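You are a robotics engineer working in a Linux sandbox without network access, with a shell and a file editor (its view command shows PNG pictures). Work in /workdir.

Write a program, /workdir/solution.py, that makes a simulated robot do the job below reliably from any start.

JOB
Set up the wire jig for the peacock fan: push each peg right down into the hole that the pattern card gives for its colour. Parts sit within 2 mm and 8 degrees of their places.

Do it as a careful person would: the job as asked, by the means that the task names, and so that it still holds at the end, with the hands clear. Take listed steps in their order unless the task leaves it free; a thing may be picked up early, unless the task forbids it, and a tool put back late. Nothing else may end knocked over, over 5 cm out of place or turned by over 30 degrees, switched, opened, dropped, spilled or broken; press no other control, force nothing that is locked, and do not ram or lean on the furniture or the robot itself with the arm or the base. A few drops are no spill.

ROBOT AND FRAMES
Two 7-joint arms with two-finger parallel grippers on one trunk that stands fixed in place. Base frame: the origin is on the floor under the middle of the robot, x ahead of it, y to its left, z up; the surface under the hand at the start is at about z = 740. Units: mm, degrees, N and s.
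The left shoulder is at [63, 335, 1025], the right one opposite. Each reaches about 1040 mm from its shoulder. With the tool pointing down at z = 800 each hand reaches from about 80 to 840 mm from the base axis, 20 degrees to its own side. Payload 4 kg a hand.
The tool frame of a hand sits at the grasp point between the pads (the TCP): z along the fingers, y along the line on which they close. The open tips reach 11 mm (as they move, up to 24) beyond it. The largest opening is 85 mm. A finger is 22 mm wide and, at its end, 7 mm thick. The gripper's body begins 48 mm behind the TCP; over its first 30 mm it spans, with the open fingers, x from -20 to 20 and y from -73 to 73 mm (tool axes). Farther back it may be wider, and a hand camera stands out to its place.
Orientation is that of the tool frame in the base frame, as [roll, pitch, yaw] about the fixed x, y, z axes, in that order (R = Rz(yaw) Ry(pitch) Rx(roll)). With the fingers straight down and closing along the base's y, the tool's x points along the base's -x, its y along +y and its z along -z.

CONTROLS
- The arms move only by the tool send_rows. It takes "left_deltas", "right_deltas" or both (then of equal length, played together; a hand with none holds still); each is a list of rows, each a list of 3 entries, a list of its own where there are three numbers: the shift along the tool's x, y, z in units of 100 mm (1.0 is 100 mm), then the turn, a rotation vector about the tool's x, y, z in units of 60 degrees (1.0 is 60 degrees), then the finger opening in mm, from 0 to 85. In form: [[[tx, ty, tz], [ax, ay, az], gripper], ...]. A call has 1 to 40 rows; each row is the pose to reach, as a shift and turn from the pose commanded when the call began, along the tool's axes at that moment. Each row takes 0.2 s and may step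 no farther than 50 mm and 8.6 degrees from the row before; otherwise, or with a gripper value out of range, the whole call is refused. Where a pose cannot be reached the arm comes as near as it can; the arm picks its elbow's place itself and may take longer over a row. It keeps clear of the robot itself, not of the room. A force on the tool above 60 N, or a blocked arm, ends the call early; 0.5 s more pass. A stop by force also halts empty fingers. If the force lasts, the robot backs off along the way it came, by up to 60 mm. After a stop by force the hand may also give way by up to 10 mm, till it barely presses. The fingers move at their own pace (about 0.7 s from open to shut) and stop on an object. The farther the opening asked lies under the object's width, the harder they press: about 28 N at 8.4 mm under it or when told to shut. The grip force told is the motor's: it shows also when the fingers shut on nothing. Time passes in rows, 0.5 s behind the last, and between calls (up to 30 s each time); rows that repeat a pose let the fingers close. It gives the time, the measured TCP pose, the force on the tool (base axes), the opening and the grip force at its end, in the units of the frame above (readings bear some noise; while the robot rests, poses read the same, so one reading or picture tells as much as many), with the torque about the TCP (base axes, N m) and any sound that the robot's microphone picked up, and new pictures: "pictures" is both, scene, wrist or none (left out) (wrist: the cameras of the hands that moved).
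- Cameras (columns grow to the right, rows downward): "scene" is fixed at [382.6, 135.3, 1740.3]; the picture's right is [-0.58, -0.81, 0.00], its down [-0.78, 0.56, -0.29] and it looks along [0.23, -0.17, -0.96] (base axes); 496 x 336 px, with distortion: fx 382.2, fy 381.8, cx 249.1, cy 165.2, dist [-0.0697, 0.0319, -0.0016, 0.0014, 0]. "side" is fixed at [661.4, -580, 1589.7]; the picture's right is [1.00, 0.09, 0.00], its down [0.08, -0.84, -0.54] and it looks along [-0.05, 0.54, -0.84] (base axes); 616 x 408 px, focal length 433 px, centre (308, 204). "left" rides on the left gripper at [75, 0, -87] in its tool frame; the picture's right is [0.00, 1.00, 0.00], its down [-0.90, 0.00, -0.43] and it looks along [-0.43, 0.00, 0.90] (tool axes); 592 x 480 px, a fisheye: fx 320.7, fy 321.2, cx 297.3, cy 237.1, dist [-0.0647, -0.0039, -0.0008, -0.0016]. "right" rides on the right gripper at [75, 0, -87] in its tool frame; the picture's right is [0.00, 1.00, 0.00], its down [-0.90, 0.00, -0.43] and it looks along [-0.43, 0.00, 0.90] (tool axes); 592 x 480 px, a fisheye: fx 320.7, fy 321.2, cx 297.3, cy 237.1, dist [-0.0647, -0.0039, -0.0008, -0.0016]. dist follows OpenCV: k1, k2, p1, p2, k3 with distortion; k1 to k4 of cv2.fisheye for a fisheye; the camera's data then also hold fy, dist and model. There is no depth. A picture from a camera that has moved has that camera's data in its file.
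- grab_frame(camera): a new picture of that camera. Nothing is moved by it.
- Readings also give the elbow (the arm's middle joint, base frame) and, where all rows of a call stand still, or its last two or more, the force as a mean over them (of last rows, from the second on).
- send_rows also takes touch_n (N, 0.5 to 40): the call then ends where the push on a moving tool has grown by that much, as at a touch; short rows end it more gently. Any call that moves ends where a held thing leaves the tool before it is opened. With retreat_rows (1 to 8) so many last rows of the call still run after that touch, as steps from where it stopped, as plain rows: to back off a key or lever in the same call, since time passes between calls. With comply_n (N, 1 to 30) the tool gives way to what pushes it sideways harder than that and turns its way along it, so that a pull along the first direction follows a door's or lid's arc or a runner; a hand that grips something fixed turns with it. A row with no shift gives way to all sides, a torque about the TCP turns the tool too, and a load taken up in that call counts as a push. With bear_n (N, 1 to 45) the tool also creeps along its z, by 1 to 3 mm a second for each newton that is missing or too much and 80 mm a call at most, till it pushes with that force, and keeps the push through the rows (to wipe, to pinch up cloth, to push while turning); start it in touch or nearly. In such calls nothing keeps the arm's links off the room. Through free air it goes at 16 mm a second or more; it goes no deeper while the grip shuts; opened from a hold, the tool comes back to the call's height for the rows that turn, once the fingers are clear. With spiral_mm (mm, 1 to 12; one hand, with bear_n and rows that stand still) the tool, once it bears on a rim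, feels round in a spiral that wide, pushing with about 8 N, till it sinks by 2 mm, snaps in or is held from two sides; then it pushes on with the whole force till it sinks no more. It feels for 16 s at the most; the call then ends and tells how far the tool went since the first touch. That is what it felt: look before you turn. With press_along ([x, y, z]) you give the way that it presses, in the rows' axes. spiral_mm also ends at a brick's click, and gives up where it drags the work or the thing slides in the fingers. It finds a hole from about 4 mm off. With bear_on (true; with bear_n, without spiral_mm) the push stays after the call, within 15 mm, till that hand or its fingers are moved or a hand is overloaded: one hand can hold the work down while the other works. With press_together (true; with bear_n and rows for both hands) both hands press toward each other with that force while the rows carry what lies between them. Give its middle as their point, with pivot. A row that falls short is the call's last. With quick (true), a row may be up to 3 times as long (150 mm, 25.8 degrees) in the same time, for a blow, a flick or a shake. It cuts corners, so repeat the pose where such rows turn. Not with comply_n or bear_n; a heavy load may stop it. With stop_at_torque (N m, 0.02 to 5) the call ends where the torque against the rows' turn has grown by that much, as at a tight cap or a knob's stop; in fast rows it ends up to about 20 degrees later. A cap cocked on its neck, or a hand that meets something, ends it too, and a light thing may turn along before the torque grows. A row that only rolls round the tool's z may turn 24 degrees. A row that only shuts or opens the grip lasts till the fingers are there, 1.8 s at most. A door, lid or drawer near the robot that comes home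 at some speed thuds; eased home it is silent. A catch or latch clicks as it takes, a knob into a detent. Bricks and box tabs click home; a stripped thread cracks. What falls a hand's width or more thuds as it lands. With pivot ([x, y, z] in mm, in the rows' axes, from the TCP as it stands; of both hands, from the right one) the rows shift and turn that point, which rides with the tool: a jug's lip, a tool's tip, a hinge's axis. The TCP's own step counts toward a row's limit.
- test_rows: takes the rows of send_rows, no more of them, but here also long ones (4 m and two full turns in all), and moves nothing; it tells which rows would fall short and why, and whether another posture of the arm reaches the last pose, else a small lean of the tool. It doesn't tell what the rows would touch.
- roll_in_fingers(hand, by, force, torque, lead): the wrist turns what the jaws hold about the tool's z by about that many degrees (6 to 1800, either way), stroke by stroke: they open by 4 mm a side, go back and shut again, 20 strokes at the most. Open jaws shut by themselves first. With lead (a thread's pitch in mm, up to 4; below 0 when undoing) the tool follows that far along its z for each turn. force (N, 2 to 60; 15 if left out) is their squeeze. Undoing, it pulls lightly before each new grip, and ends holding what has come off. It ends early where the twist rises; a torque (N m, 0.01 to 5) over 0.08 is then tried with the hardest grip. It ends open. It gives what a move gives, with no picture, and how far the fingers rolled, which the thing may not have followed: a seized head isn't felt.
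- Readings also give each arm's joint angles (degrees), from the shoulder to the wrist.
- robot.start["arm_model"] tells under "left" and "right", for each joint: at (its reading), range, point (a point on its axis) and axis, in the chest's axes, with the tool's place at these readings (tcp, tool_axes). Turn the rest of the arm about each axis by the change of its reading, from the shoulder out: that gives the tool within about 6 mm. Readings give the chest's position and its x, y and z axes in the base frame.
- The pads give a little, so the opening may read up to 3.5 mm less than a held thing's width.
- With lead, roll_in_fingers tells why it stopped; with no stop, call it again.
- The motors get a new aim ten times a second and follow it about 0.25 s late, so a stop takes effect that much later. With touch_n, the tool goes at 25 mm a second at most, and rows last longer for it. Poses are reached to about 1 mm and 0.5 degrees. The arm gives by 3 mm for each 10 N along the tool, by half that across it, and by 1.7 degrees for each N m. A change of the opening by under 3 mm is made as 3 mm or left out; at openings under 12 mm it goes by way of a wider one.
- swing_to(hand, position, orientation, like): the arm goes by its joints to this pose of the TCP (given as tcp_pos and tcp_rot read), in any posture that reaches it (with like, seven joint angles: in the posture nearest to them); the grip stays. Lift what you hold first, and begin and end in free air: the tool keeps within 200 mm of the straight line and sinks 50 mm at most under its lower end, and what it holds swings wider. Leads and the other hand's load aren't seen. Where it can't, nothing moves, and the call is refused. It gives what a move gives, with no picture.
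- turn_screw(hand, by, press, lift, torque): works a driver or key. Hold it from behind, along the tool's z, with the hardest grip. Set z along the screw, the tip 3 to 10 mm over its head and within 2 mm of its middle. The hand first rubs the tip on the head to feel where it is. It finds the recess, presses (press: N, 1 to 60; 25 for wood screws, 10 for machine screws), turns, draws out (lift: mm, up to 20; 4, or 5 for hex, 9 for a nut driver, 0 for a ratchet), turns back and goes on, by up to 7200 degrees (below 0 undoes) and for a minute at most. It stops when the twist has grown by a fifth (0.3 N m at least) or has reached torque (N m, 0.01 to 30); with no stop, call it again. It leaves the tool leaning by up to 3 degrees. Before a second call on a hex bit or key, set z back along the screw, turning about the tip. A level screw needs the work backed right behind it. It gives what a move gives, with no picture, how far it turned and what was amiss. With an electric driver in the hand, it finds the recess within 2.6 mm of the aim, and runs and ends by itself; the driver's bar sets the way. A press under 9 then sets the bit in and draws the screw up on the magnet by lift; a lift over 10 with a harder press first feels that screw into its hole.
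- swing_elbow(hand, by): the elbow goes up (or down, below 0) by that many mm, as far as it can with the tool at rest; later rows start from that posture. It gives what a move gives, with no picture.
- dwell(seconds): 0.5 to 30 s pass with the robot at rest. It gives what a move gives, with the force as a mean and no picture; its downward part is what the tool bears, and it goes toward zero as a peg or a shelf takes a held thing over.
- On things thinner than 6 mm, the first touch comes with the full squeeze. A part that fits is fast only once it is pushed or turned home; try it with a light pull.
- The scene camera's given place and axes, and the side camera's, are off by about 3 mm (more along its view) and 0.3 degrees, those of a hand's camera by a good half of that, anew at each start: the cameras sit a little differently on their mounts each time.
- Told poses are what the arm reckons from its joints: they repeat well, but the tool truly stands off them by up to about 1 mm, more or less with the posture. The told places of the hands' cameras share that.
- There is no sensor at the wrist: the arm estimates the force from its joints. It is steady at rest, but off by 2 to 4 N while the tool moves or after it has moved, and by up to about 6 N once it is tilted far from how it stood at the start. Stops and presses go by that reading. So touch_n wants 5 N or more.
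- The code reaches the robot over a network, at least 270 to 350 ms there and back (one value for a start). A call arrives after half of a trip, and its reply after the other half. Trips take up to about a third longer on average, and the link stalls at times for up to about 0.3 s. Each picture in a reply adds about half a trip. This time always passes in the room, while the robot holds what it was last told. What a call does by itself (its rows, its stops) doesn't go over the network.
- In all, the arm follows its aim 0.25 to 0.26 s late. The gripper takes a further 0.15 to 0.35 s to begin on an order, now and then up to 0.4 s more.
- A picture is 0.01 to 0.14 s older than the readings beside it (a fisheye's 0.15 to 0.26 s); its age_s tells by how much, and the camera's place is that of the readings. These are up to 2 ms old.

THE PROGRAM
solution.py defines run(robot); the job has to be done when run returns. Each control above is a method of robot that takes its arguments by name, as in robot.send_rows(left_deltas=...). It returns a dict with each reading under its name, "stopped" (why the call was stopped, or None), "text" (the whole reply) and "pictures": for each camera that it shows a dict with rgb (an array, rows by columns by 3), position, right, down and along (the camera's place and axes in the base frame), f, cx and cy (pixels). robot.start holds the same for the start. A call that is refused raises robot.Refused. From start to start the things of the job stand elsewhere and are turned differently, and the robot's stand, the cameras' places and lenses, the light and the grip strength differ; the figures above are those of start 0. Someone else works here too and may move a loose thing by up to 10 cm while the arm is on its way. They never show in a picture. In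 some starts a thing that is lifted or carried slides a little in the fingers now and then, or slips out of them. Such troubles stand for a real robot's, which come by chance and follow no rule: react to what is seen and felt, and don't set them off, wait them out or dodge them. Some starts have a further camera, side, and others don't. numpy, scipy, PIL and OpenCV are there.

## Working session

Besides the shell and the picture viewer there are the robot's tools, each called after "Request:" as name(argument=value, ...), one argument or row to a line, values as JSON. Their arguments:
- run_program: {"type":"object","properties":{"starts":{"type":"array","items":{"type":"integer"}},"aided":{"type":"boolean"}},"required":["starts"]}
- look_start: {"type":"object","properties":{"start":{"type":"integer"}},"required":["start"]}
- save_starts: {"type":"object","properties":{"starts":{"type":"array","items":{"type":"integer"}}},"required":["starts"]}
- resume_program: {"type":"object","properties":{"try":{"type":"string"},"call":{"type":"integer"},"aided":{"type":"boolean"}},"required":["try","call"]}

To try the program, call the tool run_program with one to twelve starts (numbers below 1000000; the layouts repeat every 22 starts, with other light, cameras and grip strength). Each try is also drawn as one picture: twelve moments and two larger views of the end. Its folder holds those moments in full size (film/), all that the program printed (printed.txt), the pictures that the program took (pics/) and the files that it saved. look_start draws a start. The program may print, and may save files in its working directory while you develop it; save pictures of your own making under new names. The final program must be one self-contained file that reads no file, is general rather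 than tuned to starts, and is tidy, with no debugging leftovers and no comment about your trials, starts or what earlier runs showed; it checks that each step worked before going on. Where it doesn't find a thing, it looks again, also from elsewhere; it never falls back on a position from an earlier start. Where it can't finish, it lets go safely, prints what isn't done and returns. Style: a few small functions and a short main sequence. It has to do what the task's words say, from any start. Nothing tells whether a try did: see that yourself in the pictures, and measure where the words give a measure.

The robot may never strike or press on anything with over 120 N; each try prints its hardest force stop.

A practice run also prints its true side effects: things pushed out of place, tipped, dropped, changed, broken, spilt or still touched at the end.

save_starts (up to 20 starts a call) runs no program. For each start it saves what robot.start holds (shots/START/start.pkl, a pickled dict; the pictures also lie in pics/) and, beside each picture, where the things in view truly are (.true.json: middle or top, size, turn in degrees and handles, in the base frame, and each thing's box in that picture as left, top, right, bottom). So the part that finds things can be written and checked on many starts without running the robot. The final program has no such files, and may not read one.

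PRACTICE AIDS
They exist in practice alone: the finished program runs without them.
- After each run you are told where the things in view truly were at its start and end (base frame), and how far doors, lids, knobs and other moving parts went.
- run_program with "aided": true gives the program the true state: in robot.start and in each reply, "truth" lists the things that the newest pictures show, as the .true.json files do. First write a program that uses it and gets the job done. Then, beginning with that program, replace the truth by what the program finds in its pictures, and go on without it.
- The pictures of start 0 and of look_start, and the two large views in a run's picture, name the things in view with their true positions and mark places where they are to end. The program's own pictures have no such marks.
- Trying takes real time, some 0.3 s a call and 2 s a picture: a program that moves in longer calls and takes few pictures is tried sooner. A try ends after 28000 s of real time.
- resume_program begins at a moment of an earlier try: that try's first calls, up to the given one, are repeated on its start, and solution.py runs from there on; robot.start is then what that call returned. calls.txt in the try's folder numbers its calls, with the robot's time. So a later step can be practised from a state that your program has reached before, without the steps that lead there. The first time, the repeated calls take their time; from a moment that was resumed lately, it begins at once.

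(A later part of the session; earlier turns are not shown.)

```bash
cd /workdir && wc -l src/*.py && cat src/a_head.py src/b_vision.py
```

```text
   69 src/a_head.py
  376 src/b_vision.py
   96 src/c_room.py
  164 src/d_arm.py
  150 src/e_plan.py
  241 src/f_steps.py
 1096 total
"""Sets up the wire jig: reads the pattern card and pushes each peg into its hole.

Upright pegs go straight to the jig. A peg that lies, or stands on its head, is first laid on a free
part of the table, taken there with the hand leaning one way and set with it leaning the other way.
"""
from dataclasses import dataclass
from functools import lru_cache
from itertools import combinations, islice, product

import cv2
import numpy as np
from numpy.linalg import norm
from scipy.optimize import least_squares
from scipy.spatial import cKDTree
from scipy.spatial.transform import Rotation

# Sizes of the parts in mm. Places on a level are complex numbers, x + iy.
TABLE, JIG_TOP, BLOCK_TOP, CLUTTER_TOP = 740.0, 754.0, 756.0, 820.0
RADIUS = {"blue": 15.0, "teal": 11.0, "purple": 8.5, "gold": 7.0}
HALF_BODY, PIN, CHAMFER = 11.0, 10.0, 0.7
GRID = np.array([complex(column - 4, row - 3) for row in range(7) for column in range(9)])
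JIG_PITCH, JIG_HALF = 22.0, 116 + 94j
JIG_HOLES, JIG_BAR = JIG_PITCH * GRID, np.linspace(-100, 100, 21) - 86j
JIG_RIM = np.append(np.linspace(-108, 108, 10) + 88j, np.add.outer((-108, 108), np.linspace(-75j, 75j, 8)))
BLOCK_PITCH, BLOCK_HALF = 53.5, 80 + 82j
BLOCK_HOLES = np.array([complex(52 * i, 55 * j) for i in (-1, 0, 1) for j in (-1, 0, 1)])
CARD_DOTS, CARD_MIDDLE, CARD_HALF = 28.6 * GRID + 112j, 48 + 85j, 210 + 97j
CARD_BAR_LENGTH, CARD_BAR_Z, CARD_SLOPE = 284.0, 767.0, np.radians(60)

# The hand in its tool frame, and the room that it is given.
OPEN, TIP, WRIST = 85.0, 24.0, 309.5
CAMERA, SIGHT = np.array([75.0, 0, -87]), np.array([-0.3, 0, 0.954])
HOME_JOINTS, ARM_ROOM, HOVER = [0, 20, 0, 100, 0, 60, 0], 530, 55
# From roomy to tight: spare opening, margin beside the hand, gap under it, cost.
FITS = ((12, 5, 2.0, 0), (10, 3, 1.5, 1), (7, 2, 1.5, 2.5), (6, 1, 1.0, 5))
SURVEY = ((340 + 370j, 5), (690 + 380j, 25), (690 + 100j, 25), (430 + 145j, 15))
UP = np.array([0.0, 0.0, 1.0])


class Trouble(Exception):
    """A step did not work."""


def flat(points):
    return points[..., 0] + 1j * points[..., 1]


def at_level(places, z):
    return np.stack(np.broadcast_arrays(np.real(places), np.imag(places), z), -1)


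def unit(vectors):
    return vectors / norm(vectors, axis=-1, keepdims=True)


def heading(degrees):
    return np.exp(1j * np.radians(degrees))


def wrapped(degrees):
    return (degrees + 180) % 360 - 180


def frames(axes, up=UP):
    """Axes whose z lies along the given ones and whose y is level."""
    level = unit(np.cross(up + (1e-6, 0, 0), axes))
    return np.stack([np.cross(level, axes), level, axes], -1)


# ---------------------------------------------------------------- pictures

@dataclass
class Blob:
    """A patch of one colour: the ray to its middle and the planes that touch its outline."""
    colour: str
    view: "View"
    ray: np.ndarray
    normals: np.ndarray
    size: float

    @property
    def eye(self):
        return self.view.eye

    def shows(self, point, within=4.5):
        """Whether this may be a peg at the point, by its direction and its size."""
        way, radius = point - self.eye, RADIUS[self.colour]
        size = self.size * (way @ self.ray)
        return norm(np.cross(way, self.ray)) < within and 0.75 * radius < size < np.hypot(radius, HALF_BODY) + 1.5


class View:
    """A picture of a hand's fisheye camera; mount is the error of the camera's told place."""

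    def __init__(self, picture, mount):
        left, _, right = np.linalg.svd(np.array([picture[k] for k in ("right", "down", "along")]).T)
        self.told = np.array(picture["position"], float), left @ right
        self.focal = np.array([picture["f"], picture["fy"]])
        self.centre = np.array([picture["cx"], picture["cy"]])
        self.bend = np.append(picture["dist"][::-1], 1.0)
        self.rgb = cv2.GaussianBlur(picture["rgb"].astype(np.float32), (0, 0), 0.7)
        self.correct(mount)
        self.scores = colour_scores(self.rgb)
        self.dots = dark_dots(self.rgb)

    def correct(self, mount):
        eye, axes = self.told
        self.eye = eye + axes @ mount[:3]
        self.axes = axes @ Rotation.from_rotvec(mount[3:], degrees=True).as_matrix()

    def pixels(self, points):
        local = (points - self.eye) @ self.axes
        aside = norm(local[..., :2], axis=-1, keepdims=True) + 1e-9
        angle = np.minimum(np.arctan2(aside, local[..., 2:]), 1.5)
        return local[..., :2] / aside * angle * np.polyval(self.bend, angle**2) * self.focal + self.centre

    def rays(self, pixels):
        offset = (pixels - self.centre) / self.focal
        angle = bent = norm(offset, axis=-1, keepdims=True) + 1e-9
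        for _ in range(10):
            angle = bent / np.polyval(self.bend, np.minimum(angle, 1.5)**2)
        return np.concatenate([offset / bent * np.sin(angle), np.cos(angle)], -1) @ self.axes.T

    def on_level(self, pixels, z):
        rays = self.rays(pixels)
        return flat(self.eye + rays * (z - self.eye[2]) / np.minimum(rays[..., 2:], -0.05))

    def sample(self, image, points):
        """The image's values where the points show; 0 outside the picture."""
        where = self.pixels(points).astype(np.float32).reshape(-1, points.shape[-2], 2)
        values = cv2.remap(image.astype(np.float32), where, None, cv2.INTER_LINEAR)
        return values.reshape(points.shape[:-1] + image.shape[2:])

    def clear(self, pixels):
        """Whether the pixels are in the picture and not behind the open fingers."""
        offset = (pixels - self.centre) / self.focal
        aside, down = abs(offset[..., 0]), offset[..., 1]
        inside = (pixels > 2).all(-1) & (pixels[..., 0] < self.rgb.shape[1] - 2) & (np.hypot(aside, down) < 0.95)
        return inside & ((down < 0.13) | (down < 0.55) & (aside < 0.29))

    def holes(self, z):
        """The pixels of those dark dots that have the size of a hole on the level z."""
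        pixels, extent = self.dots
        reach = norm(at_level(self.on_level(pixels, z), z) - self.eye, axis=1)
        return pixels[(reach < 450) & ((extent - 1.5) * reach / self.focal[0] < 6.5)]

    def blobs(self, colours=RADIUS):
        found = []
        for colour in colours:
            score = self.scores[colour]
            count, labels, boxes, _ = cv2.connectedComponentsWithStats((score > 0).astype(np.uint8), connectivity=4)
            for label, (x, y, width, height, area) in enumerate(boxes[1:], 1):
                if area < 20 or not self.clear(np.array([(x, y), (x + width, y + height), (x, y + height)])).all():
                    continue
                window = np.s_[y - 2:y + height + 2, x - 2:x + width + 2]
                own = np.where(labels[window] == label, score[window], -np.abs(score[window]))
                inside = cv2.findNonZero((cv2.resize(own, None, fx=4, fy=4) > 0).astype(np.uint8))
                if inside is not None:
                    found.append(self.outline(colour, (cv2.convexHull(inside)[:, 0] + 0.5) / 4 + (x - 2.5, y - 2.5)))
        return found

    def outline(self, colour, hull):
        rays = self.rays(hull)
        middle = unit(rays.mean(0))
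        turns = heading(np.arange(0, 360, 11.25))
        across = unit(np.cross(middle, self.axes[:, 0]))
        outward = np.outer(turns.real, across) + np.outer(turns.imag, np.cross(middle, across))
        reach = (outward @ rays.T / (rays @ middle)).max(1)
        ray = unit(middle + 2 * reach @ outward / len(reach))
        return Blob(colour, self, ray, unit(outward - np.outer(reach, middle)), reach.mean())


def disc(radius):
    return cv2.getStructuringElement(cv2.MORPH_ELLIPSE, (2 * radius + 1, 2 * radius + 1))


def colour_scores(rgb):
    """For each colour an image that is positive where it shows; the wood gives the white balance."""
    logs = np.log(rgb + 6)
    red, yellow = logs[..., 0] - logs[..., 1], logs[..., 1] - logs[..., 2]
    wood = (red > 0.2) & (yellow > 0.3) & (rgb[..., 0] > 60)
    if wood.mean() > 0.05:
        red, yellow = red - np.median(red[wood]) + 0.33, yellow - np.median(yellow[wood]) + 0.5
    green, light = yellow - 1.5 * red, rgb.max(-1)

    def near(mask, radius):
        return cv2.dilate((mask & (light > 30)).astype(np.float32), disc(radius)) - 0.5

    def rising(image, least):
        return image - np.maximum(least, 0.35 * cv2.dilate(image, disc(2)))

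    bar = (red > 0.5) & (yellow > 0.03) & (light > 100)
    limits = {
        "gold": [near((green > 0.3) & (yellow > 0.65) & (red > 0), 4), rising(green, 0.2), yellow - 0.5, red],
        "teal": [near((red < -0.3) & (yellow > -0.15), 6), rising(green, 0.17), 0.25 - red, 0.55 - yellow],
        "blue": [near((yellow < -0.3) & (red < 0.1), 8), np.clip((100 - light) / 100, -0.1, 0.3) - yellow, 0.3 - red],
        "purple": [near((yellow < -0.2) & (red > 0.3), 6), rising(-green, 0.25), -near(bar, 2)],
        "red": [red - 0.5, yellow, 0.33 - yellow],
        "wood": [red - 0.17, 0.6 - red, yellow - 0.3],
    }
    return {name: np.min(parts, axis=0) for name, parts in limits.items()}


def dark_dots(rgb):
    """Middles and extents, in pixels, of the dark spots on a light ground."""
    light = rgb.max(-1)
    ground = cv2.morphologyEx(light, cv2.MORPH_CLOSE, disc(9))
    depth = np.where(ground > 45, 0.7 - light / (ground + 1), 0)
    count, labels, boxes, _ = cv2.connectedComponentsWithStats((depth > 0).astype(np.uint8))
    rows, columns = np.nonzero(labels)
    weights = np.minimum(depth[rows, columns], 0.25)
    total, x, y = (np.bincount(labels[rows, columns], weights * v, count)[1:] for v in (1, columns, rows))
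    keep = total > 0.1
    return np.stack([x / total, y / total], 1)[keep], boxes[1:, 2:4].max(1)[keep]


# ---------------------------------------------------------------- the boards

@dataclass
class Board:
    """The jig or a block on the table."""
    centre: complex
    turn: complex

    def place(self, local):
        return self.centre + self.turn * local

    def local(self, places):
        return (places - self.centre) / self.turn

    def covers(self, places, half):
        local = self.local(places)
        return (abs(local.real) < half.real) & (abs(local.imag) < half.imag)

    def matches(self, other):
        return other is not None and abs(self.centre - other.centre) + 80 * abs(self.turn - other.turn) < 8

    def pairs(self, places, holes, within):
        """Which of the places lie at a hole, and those holes."""
        gaps = abs(self.local(places)[:, None] - holes)
        near = gaps.min(1) < within
        return near, holes[gaps.argmin(1)[near]]

    def fitted(self, places, holes):
        board = self
        for within in (3.5, 2.5, 1.8):
            near, own = board.pairs(places, holes, within)
            if len(set(own)) > 2:
                turn = np.vdot(own - own.mean(), places[near])
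                board = Board(places[near].mean() - turn / abs(turn) * own.mean(), turn / abs(turn))
        return board


def board_guesses(places, holes, pitch):
    """The ways to lay a board's holes on many of the places, with the number of holes that are met."""
    steps = (places[:, None] - places).ravel()
    steps = steps[abs(abs(steps) - pitch) < 3][:1500]
    if len(steps) < 8:
        return []
    quarters = (steps / abs(steps))**4
    alike = abs(quarters[:, None] - quarters) < 0.3
    first = np.exp(1j * np.angle(quarters[alike[alike.sum(1).argmax()]].sum()) / 4)
    guesses = []
    for turn in first * 1j**np.arange(4):
        centres = (places[:, None] - turn * holes).ravel()
        points = at_level(centres, 0)
        votes = cKDTree(points).query_ball_point(points, 3, return_length=True)
        for _ in range(25):
            board = Board(centres[votes.argmax()], turn).fitted(places, holes)
            guesses.append((len(set(board.pairs(places, holes, 2.5)[1])), board))
            votes[abs(centres - centres[votes.argmax()]) < 10] = 0
    return guesses


def find_jig(views, known=None):
    """The jig, told by its holes, its red bar and its rim, or None. A tie goes to its known place."""
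    places = np.concatenate([view.on_level(view.holes(JIG_TOP), JIG_TOP) for view in views])
    rated = []
    for met, board in board_guesses(places, JIG_HOLES, JIG_PITCH):
        bar, rim = (at_level(board.place(line), JIG_TOP) for line in (JIG_BAR, JIG_RIM))
        red = np.any([view.sample(view.scores["red"], bar) > 0 for view in views], 0).sum()
        bare = np.any([view.sample(view.scores["wood"], rim) > 0 for view in views], 0).sum()
        rated.append((met + red - bare + 3 * board.matches(known), met, board))
    rated.sort(key=lambda entry: -entry[0])
    if not rated or rated[0][1] < 16:
        return None
    score, _, best = rated[0]
    rivals = [s for s, _, other in rated if not other.matches(best)]
    return best if score >= max(rivals, default=0) + 3 else None


def find_blocks(views, pegs, jig):
    """The blocks, told by their holes and the pegs that stand in them."""
    places = [view.on_level(view.holes(BLOCK_TOP), BLOCK_TOP) for view in views]
    places = np.concatenate(places + [[flat(peg.centre) for peg in pegs if peg.stands_on(BLOCK_TOP)]])
    places = places[~jig.covers(places, JIG_HALF + 15 + 15j)]
    blocks = []
    for side in (places[places.imag > jig.centre.imag], places[places.imag < jig.centre.imag]):
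        met, board = max(board_guesses(side, BLOCK_HOLES, BLOCK_PITCH), key=lambda guess: guess[0], default=(0, None))
        if met >= 7:
            blocks.append(board)
    return blocks


def mount_error(views, jig):
    """The error of a camera's told place and axes, from views of the jig with the hand rolled."""
    matches = []
    for view in views:
        pixels = view.holes(JIG_TOP)
        places = view.on_level(pixels, JIG_TOP)
        near, holes = jig.fitted(places, JIG_HOLES).pairs(places, JIG_HOLES, 2.5)
        matches.append((view, pixels[near], holes))

    def misfit(guess):
        mount, wobbles = guess[:6], guess[9:].reshape(-1, 6)
        board = Board(jig.centre + complex(*guess[6:8]), jig.turn * heading(guess[8]))
        errors = [mount / (2, 2, 3, 0.3, 0.3, 0.3), (wobbles / (0.3, 0.3, 0.3, 0.05, 0.05, 0.05)).ravel()]
        for (view, pixels, holes), wobble in zip(matches, wobbles):
            view.correct(mount + wobble)
            errors.append((view.pixels(at_level(board.place(holes), JIG_TOP)) - pixels).ravel() / 0.3)
        return np.concatenate(errors)

    return least_squares(misfit, np.zeros(9 + 6 * len(views)), loss="soft_l1").x[:6]


def read_pattern(view):
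    """The card's place (at the middle of its red bar) and {hole: colour}, if every hole on it can be read."""
    count, labels = cv2.connectedComponents((view.scores["red"] > 0).astype(np.uint8))
    for label in range(1, count):
        places = view.on_level(np.argwhere(labels == label)[:, ::-1], CARD_BAR_Z)
        turn = np.exp(0.5j * np.angle(np.sum((places - places.mean())**2)))
        turn *= np.copysign(1, ((places.mean() - flat(view.eye)) / turn).imag)
        along = ((places - places.mean()) / turn).real
        if abs(np.ptp(along) - CARD_BAR_LENGTH) > 15:
            continue
        card = Board(places.mean() + turn * (along.min() + along.max()) / 2, turn)
        points = at_level(card.place(CARD_DOTS.real + 1j * CARD_DOTS.imag * np.cos(CARD_SLOPE)),
                          CARD_BAR_Z + CARD_DOTS.imag * np.sin(CARD_SLOPE))
        shown = {colour: view.sample(view.scores[colour], points) > 0 for colour in RADIUS}
        dotted = cKDTree(view.dots[0]).query(view.pixels(points))[0] < 4
        if (dotted | np.any(list(shown.values()), 0)).all():
            return card, {int(hole): colour for colour in RADIUS for hole in np.flatnonzero(shown[colour])}
    return None


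# ---------------------------------------------------------------- the pegs

@dataclass(eq=False)
class Peg:
    """centre is the middle of the body; axis points from there to the pin."""
    colour: str
    centre: np.ndarray
    axis: np.ndarray

    @property
    def radius(self):
        return RADIUS[self.colour]

    def stands_on(self, z):
        return self.axis[2] < -0.99 and abs(self.centre[2] - HALF_BODY - z) < 4

    def parts(self):
        """Points on the rims of the body and of the pin."""
        ring = at_level(heading(np.arange(0, 360, 30)), 0) @ frames(self.axis).T
        return [self.centre + np.concatenate([radius * ring + end * self.axis for end in (-HALF_BODY, length)])
                for radius, length in ((self.radius, HALF_BODY), (2, HALF_BODY + PIN))]


def fit_body(blobs, axes, z=None):
    """The cylinder along one of the axes that best touches the blobs' outlines: misfit, centre and axis."""
    normals = np.concatenate([blob.normals for blob in blobs])
    along = np.abs(axes @ normals.T)
    across = np.sqrt(np.maximum(1 - along**2, 0))
    wanted = np.concatenate([blob.normals @ blob.eye for blob in blobs]) - (
        HALF_BODY * along + RADIUS[blobs[0].colour] * across - CHAMFER * along * across)
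    model = np.column_stack([normals, np.ones(len(normals))])  # the last unknown is the outline's blur
    prior = np.array([1e-9, 1e-9, 1e-9 if z is None else 1e3, 4])
    weights = np.ones_like(wanted)
    for _ in range(6):
        system = np.einsum("an,ni,nj->aij", weights, model, model, optimize=True) + np.diag(prior)
        answer = np.linalg.solve(system, ((weights * wanted) @ model + prior * (0, 0, z or 0, 0))[..., None])[..., 0]
        weights = 1 / (1 + ((answer @ model.T - wanted) / 0.8)**2)
    misfit = -np.log(weights).mean(1)
    return misfit.min(), answer[misfit.argmin(), :3], axes[misfit.argmin()]


def pin_contrast(blobs, centre, axis):
    """How plainly a pin stands out at that end of the body."""
    contrast = []
    for blob in blobs:
        line = centre + np.outer(HALF_BODY + np.arange(2, 9), axis)
        aside = 4.5 * unit(np.cross(axis, blob.ray) + 1e-6)
        pin, *flanks = np.log(blob.view.sample(blob.view.rgb, np.array([line, line + aside, line - aside])) + 6)
        contrast.append(np.min([np.ptp(pin - f, axis=1) + 0.3 * abs(pin - f).mean(1) for f in flanks], 0).mean())
    return min(np.mean(contrast), 0.4)


def fit_peg(blobs):
    """The peg that the blobs show, upright, on its head, lying or leaning, and its misfit."""
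    level = at_level(heading(np.arange(180)), 0)
    leaning = unit(np.concatenate([level[::6] * way + rise * UP for way in (1, -1) for rise in (0.35, 0.7, 1.3, 2.5)]))
    standing, lying = fit_body(blobs, UP[None]), fit_body(blobs, level)
    crosswise = fit_body(blobs, level[abs(level @ lying[2]) < 0.5])
    options = [(standing[0] - 0.2, standing[0], standing[1], -UP)]
    for (misfit, centre, axis), doubt in ((standing, 0), (lying, 0), (crosswise, 0), (fit_body(blobs, leaning), 0.2)):
        for way in (axis, -axis):
            options.append((misfit + doubt - pin_contrast(blobs, centre, way), misfit, centre, way))
    _, misfit, centre, axis = min(options, key=lambda option: option[0])
    return misfit, Peg(blobs[0].colour, centre, axis)


def crossing(blobs):
    """The point nearest to the blobs' rays."""
    across = [np.eye(3) - np.outer(blob.ray, blob.ray) for blob in blobs]
    return np.linalg.solve(sum(across), sum(a @ blob.eye for a, blob in zip(across, blobs)))


def find_pegs(views):
    """The pegs that two or more of the views agree on."""
    blobs = [blob for view in views for blob in view.blobs()]
    groups = set()
    for first, second in combinations(blobs, 2):
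        if first.colour == second.colour and first.ray @ second.ray < 0.99:
            point = crossing([first, second])
            if TABLE < point[2] < TABLE + 45 and first.shows(point) and second.shows(point):
                groups.add(tuple(i for i, b in enumerate(blobs) if b.colour == first.colour and b.shows(point)))
    pegs, used = [], set()
    for group in sorted(groups, key=lambda group: (-len(group), group)):
        if not used & set(group):
            misfit, peg = fit_peg([blobs[i] for i in group])
            if misfit < 1.0 and all(norm(peg.centre - other.centre) > 12 for other in pegs):
                pegs.append(peg)
                used |= set(group)
    return pegs


def find_again(view, peg):
    """The peg's exact place by one more view, or None where it is no longer there."""
    blobs = [blob for blob in view.blobs([peg.colour]) if blob.shows(peg.centre, 6)]
    if len(blobs) != 1:
        return None
    misfit, centre, _ = fit_body(blobs, peg.axis[None], peg.centre[2])
    return Peg(peg.colour, centre, peg.axis) if misfit < 1.0 else None
```

```bash
cd /workdir && cat src/c_room.py src/d_arm.py
```

```text
# ---------------------------------------------------------------- the room

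class Room:
    """What is known of the table."""
    CORNER, SHAPE, CELL = 250 - 700j, (1400, 800), 5

    def __init__(self, card, pattern):
        self.card, self.pattern = card, pattern
        self.jig, self.blocks, self.pegs, self.filled = None, [], [], set()
        rows, columns = np.indices(self.SHAPE)
        self.places = self.CORNER + columns + 1j * rows
        slope = CARD_BAR_Z + 8 + card.local(self.places).imag * np.tan(CARD_SLOPE)
        self.card_heights = np.where(self.under_card(self.places), np.maximum(slope, JIG_TOP), TABLE)
        self.clutter = np.zeros(self.SHAPE, bool)

    def under_card(self, places, margin=0):
        return self.card.covers(places - self.card.turn * CARD_MIDDLE, CARD_HALF + margin * (1 + 1j))

    def cells(self, places):
        offset = places - self.CORNER + (0.5 + 0.5j)
        return (np.clip(offset.imag.astype(int), 0, self.SHAPE[0] - 1),
                np.clip(offset.real.astype(int), 0, self.SHAPE[1] - 1))

    def note_clutter(self, views):
        """Marks the broad patches of the table that show no bare wood and are neither jig nor card."""
        places = self.places[2::self.CELL, 2::self.CELL]
        points = at_level(places, TABLE + 5)
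        seen = np.array([view.clear(view.pixels(points)) for view in views])
        bare = seen & np.array([view.sample(view.scores["wood"], points) > 0 for view in views])
        covered = seen.any(0) & ~bare.any(0) & ~self.jig.covers(places, JIG_HALF + 8 + 8j) & ~self.under_card(places, 20)
        covered = cv2.dilate(cv2.morphologyEx(covered.astype(np.uint8), cv2.MORPH_OPEN, disc(4)), disc(1))
        self.clutter = np.kron(covered, np.ones((self.CELL, self.CELL))) > 0

    def pegs_in(self, views):
        """The pegs that the views show, without the card's discs and patches on other things."""
        pegs = [peg for peg in find_pegs(views) if not self.under_card(flat(peg.centre))]
        return [peg for peg in pegs if peg.centre[2] < BLOCK_TOP or not self.clutter[self.cells(flat(peg.centre))]]

    def boards(self):
        return [(self.jig, JIG_HALF, JIG_TOP)] * bool(self.jig) + [(b, BLOCK_HALF, BLOCK_TOP) for b in self.blocks]

    def settled(self, peg):
        """The peg at the height at which it must rest there."""
        surface = max([top for board, half, top in self.boards() if board.covers(flat(peg.centre), half)], default=TABLE)
        rests = {0: [peg.radius], 1: [HALF_BODY], -1: [HALF_BODY + PIN] + [HALF_BODY] * (surface > TABLE)}
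        for z in rests.get(peg.axis[2], []):
            if abs(surface + z - peg.centre[2]) < 5:
                return Peg(peg.colour, at_level(flat(peg.centre), surface + z), peg.axis)
        return peg

    def seat(self, hole):
        """The peg as it shall stand in that hole."""
        return Peg(self.pattern[hole], at_level(self.jig.place(JIG_HOLES[hole]), JIG_TOP + HALF_BODY), -UP)

    def is_seated(self, peg, hole):
        seat = self.seat(hole)
        return peg.colour == seat.colour and peg.stands_on(JIG_TOP) and abs(flat(peg.centre - seat.centre)) < 5

    def note_pegs(self, pegs):
        """Takes the pegs in, as set or as loose, in place of those known there."""
        for peg in pegs:
            holes = {hole for hole in self.pattern if self.is_seated(peg, hole)}
            self.pegs = [known for known in self.pegs if norm(known.centre - peg.centre) > 13]
            self.filled |= holes
            if not holes:
                self.pegs.append(self.settled(peg))

    def note_blocks(self, blocks):
        self.blocks = [old for old in self.blocks if all(abs(old.centre - new.centre) > 150 for new in blocks)] + blocks

    def open_holes(self, colour=None):
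        return [hole for hole in self.pattern if hole not in self.filled and colour in (None, self.pattern[hole])]

    def leeway(self, colour):
        """The narrowest gap that the pattern leaves beside a peg of that colour."""
        return min(abs(JIG_HOLES[one] - JIG_HOLES[other]) - RADIUS[colour] - RADIUS[self.pattern[other]]
                   for one, other in product(self.pattern, repeat=2) if one != other and self.pattern[one] == colour)

    def relief(self, without=None):
        """For each of the FITS a map of the height of everything but that peg, widened by its margin."""
        heights = np.maximum(self.card_heights, np.where(self.clutter, CLUTTER_TOP, TABLE)).astype(np.float32)
        shapes = [at_level(board.place(np.array([half, -half.conjugate(), -half, half.conjugate()])), top)
                  for board, half, top in self.boards()]
        for peg in self.pegs + [self.seat(hole) for hole in self.filled]:
            shapes += peg.parts() if peg is not without else []
        for points in shapes:
            layer = np.zeros(self.SHAPE, np.uint8)
            cv2.fillConvexPoly(layer, cv2.convexHull(np.stack(self.cells(flat(points))[::-1], 1).astype(np.int32)), 1)
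            heights[layer > 0] = np.maximum(heights[layer > 0], points[:, 2].max())
        return [cv2.dilate(heights, disc(margin)) for _, margin, _, _ in FITS]

    def headroom(self, heights, points):
        """How far the points stay above the map."""
        return (points[:, 2] - heights[self.cells(flat(points))]).min()


# ---------------------------------------------------------------- the arms

@dataclass
class Pose:
    position: np.ndarray
    axes: np.ndarray

    def raised(self, by):
        return Pose(self.position + by * UP, self.axes)

    def carry(self, peg):
        """A peg given in the tool's frame, in the base frame."""
        return Peg(peg.colour, self.position + self.axes @ peg.centre, self.axes @ peg.axis)

    def relative(self, peg):
        """A peg given in the base frame, in the tool's frame."""
        return Peg(peg.colour, (peg.centre - self.position) @ self.axes, peg.axis @ self.axes)


def tool_axes(yaw, lean, roll=0.0):
    """The tool's axes; its camera stands out toward yaw, and its fingers point that way by lean."""
    return Rotation.from_euler("xyz", [180 + roll, -lean, yaw], degrees=True).as_matrix()


def box_points(low, high, step):
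    counts = np.ceil(np.subtract(high, low) / step).astype(int) + 1
    points = np.array(list(product(*map(np.linspace, low, high, counts))))
    return points[((points == low) | (points == high)).any(1)]


@lru_cache
def hand_points(opening):
    """Points on the hand's outside, in the tool's frame."""
    inner = opening / 2
    half = np.concatenate([box_points((-11, inner, 16), (11, inner + 7, TIP), 4),
                           box_points((-11, inner, -17), (11, inner + 13, 17), 6),
                           box_points((-18, 0, -48), (18, inner + 32, -17), 11),
                           box_points((-22, 0, -80), (22, 73, -48), 13),
                           box_points((-57, 0, -125), (40, 44, -81), 15),
                           box_points((64, 0, -120), (100, 16, -85), 12),
                           box_points((-48, 0, -200), (72, 48, -125), 25)])
    return np.concatenate([half, half * (1, -1, 1)])


class Arm:
    def __init__(self, robot, name):
        self.robot, self.name, self.side = robot, name, 1 if name == "left" else -1
        model, chest = robot.start["arm_model"][name], np.array(robot.start["chest axes"]).T
        self.zero, self.limits = np.array(model["at"]), np.array(model["range"])
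        self.joint_points = np.array(robot.start["chest position"]) + np.array(model["point"]) @ chest.T
        self.joint_axes = np.array(model["axis"]) @ chest.T
        self.zero_pose = Pose(robot.start["chest position"] + chest @ model["tcp"], chest @ np.array(model["tool_axes"]).T)
        self.shoulder = self.joint_points[1]
        self.home = Pose(np.array([430, self.side * 335, 950.0]), tool_axes(0, 0))
        self.mount, self.opening, self.held = np.zeros(6), OPEN, None
        self.note(robot.start)

    def note(self, reply, aim=None):
        """Takes the readings. Rows count from the commanded pose, which is kept track of in aim."""
        self.joints, self.width = np.array(reply[f"{self.name}_joint angles"]), reply[f"{self.name}_grip_width"]
        axes = Rotation.from_euler("xyz", reply[f"{self.name}_tcp_rot"], degrees=True).as_matrix()
        self.aim = self.pose = Pose(np.array(reply[f"{self.name}_tcp_pos"], float), axes)
        if aim:
            turn = Rotation.from_matrix(axes.T @ aim.axes).as_rotvec(degrees=True)
            self.aim = Pose(self.pose.position + 0.7 * np.clip(aim.position - self.pose.position, -1.5, 1.5),
                            axes @ Rotation.from_rotvec(0.7 * np.clip(turn, -0.6, 0.6), degrees=True).as_matrix())

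    def bearing(self, points):
        return np.angle(flat(points - self.shoulder), deg=True)

    def is_at(self, pose):
        return norm(pose.position - self.aim.position) < 2 and np.allclose(pose.axes, self.aim.axes, atol=0.02)

    def is_twisted(self):
        return abs(self.joints[2]) > 45 or abs(self.joints[4]) > 70

    def angles(self, pose):
        """Yaw, lean and roll, the yaw within half a turn of the way the arm points."""
        roll, pitch, yaw = Rotation.from_matrix(pose.axes).as_euler("xyz", degrees=True)
        bearing = self.bearing(pose.position)
        return np.array([bearing + wrapped(yaw - bearing), -pitch, wrapped(roll - 180)])

    def steps(self, start, goal, stride):
        first, last = self.angles(start), self.angles(goal)
        count = int(max(norm(goal.position - start.position) / stride, norm(last - first) / 6.4)) + 1
        return [Pose(start.position + share * (goal.position - start.position), tool_axes(*(first + share * (last - first))))
                for share in np.arange(1, count + 1) / count]

    def links(self, joints):
        """The tool's pose and each joint's point and axis at these angles."""
        turns = Rotation.from_rotvec(self.joint_axes * (joints - self.zero)[:, None], degrees=True).as_matrix()
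        turn, shift, points, axes = np.eye(3), np.zeros(3), [], []
        for own, point, axis in zip(turns, self.joint_points, self.joint_axes):
            points.append(turn @ point + shift)
            axes.append(turn @ axis)
            turn, shift = turn @ own, shift + turn @ (point - own @ point)
        return Pose(turn @ self.zero_pose.position + shift, turn @ self.zero_pose.axes), np.array(points), np.array(axes)

    def foresee(self, poses, joints=None):
        """The joint angles after rows through the poses; None if a joint runs out or the elbow swings wide."""
        joints = self.joints if joints is None else joints
        for goal in poses:
            for step in self.steps(self.links(joints)[0], goal, 40) + [goal]:
                pose, points, axes = self.links(joints)
                jacobian = np.vstack([np.cross(axes, pose.position - points).T, 300 * axes.T])
                error = np.append(step.position - pose.position, 300 * Rotation.from_matrix(step.axes @ pose.axes.T).as_rotvec())
                joints = joints + np.degrees(jacobian.T @ np.linalg.solve(jacobian @ jacobian.T + np.eye(6), error))
                within = (joints > self.limits[:, 0] + 3) & (joints < self.limits[:, 1] - 3)
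                if not within.all() or abs(points[:, 1]).max() > ARM_ROOM or points[3, 2] < self.shoulder[2] - 20:
                    return None
            if norm(error) > 10:
                return None
        return joints

    def rows(self, poses, **options):
        rows = [[((pose.position - self.aim.position) @ self.aim.axes / 100).tolist(),
                 (Rotation.from_matrix(self.aim.axes.T @ pose.axes).as_rotvec(degrees=True) / 60).tolist(),
                 self.opening] for pose in poses]
        reply = self.robot.send_rows(**{f"{self.name}_deltas": rows}, **options)
        self.note(reply, None if reply["stopped"] or "bear_n" in options else poses[-1])
        return reply["stopped"]

    def feel(self, goal, stride, touch=None):
        """Goes straight toward the goal; tells whether something stopped the hand on the way."""
        poses = self.steps(self.aim, goal, stride)
        options = {"touch_n": touch} if touch else {}
        return any(self.rows(poses[first:first + 40], **options) for first in range(0, len(poses), 40))

    def move(self, goal, stride=45):
        stopped = self.feel(goal, stride)
        if not stopped and norm(goal.position - self.pose.position) > 3:
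            stopped = self.feel(goal, stride)
        if self.held and not self.holds():
            raise Trouble("the peg slipped out")
        if stopped or norm(goal.position - self.pose.position) > 6:
            raise Trouble(f"the {self.name} hand did not get where it was sent")

    def grip(self, opening):
        if opening != self.opening:
            self.opening = float(opening)
            self.rows([self.aim] * 3)

    def press(self, force, **options):
        """Bears straight down on what is under the held peg."""
        return self.rows([self.aim] * 4, bear_n=force, press_along=(-UP @ self.aim.axes).tolist(), **options)

    def holds(self):
        return self.held is not None and self.width > self.opening + 3

    def go_home(self):
        """Swings to the resting pose with the elbow up."""
        self.note(self.robot.swing_to(hand=self.name, position=self.home.position.tolist(), orientation=[180, 0, 0],
                                      like=HOME_JOINTS))

    def look(self):
        return View(self.robot.grab_frame(camera=self.name)["pictures"][self.name], self.mount)

    def viewpoint(self, target, distance, lean=None, aside=0):
        """The pose from which the camera sees the target just over the fingers."""
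        lean = np.clip((abs(flat(target - self.shoulder)) - 480) / 7, -15, 30) if lean is None else lean
        axes = tool_axes(self.bearing(target), lean)
        return Pose(target - axes @ (CAMERA + distance * SIGHT + (0, aside, 0)), axes)
```

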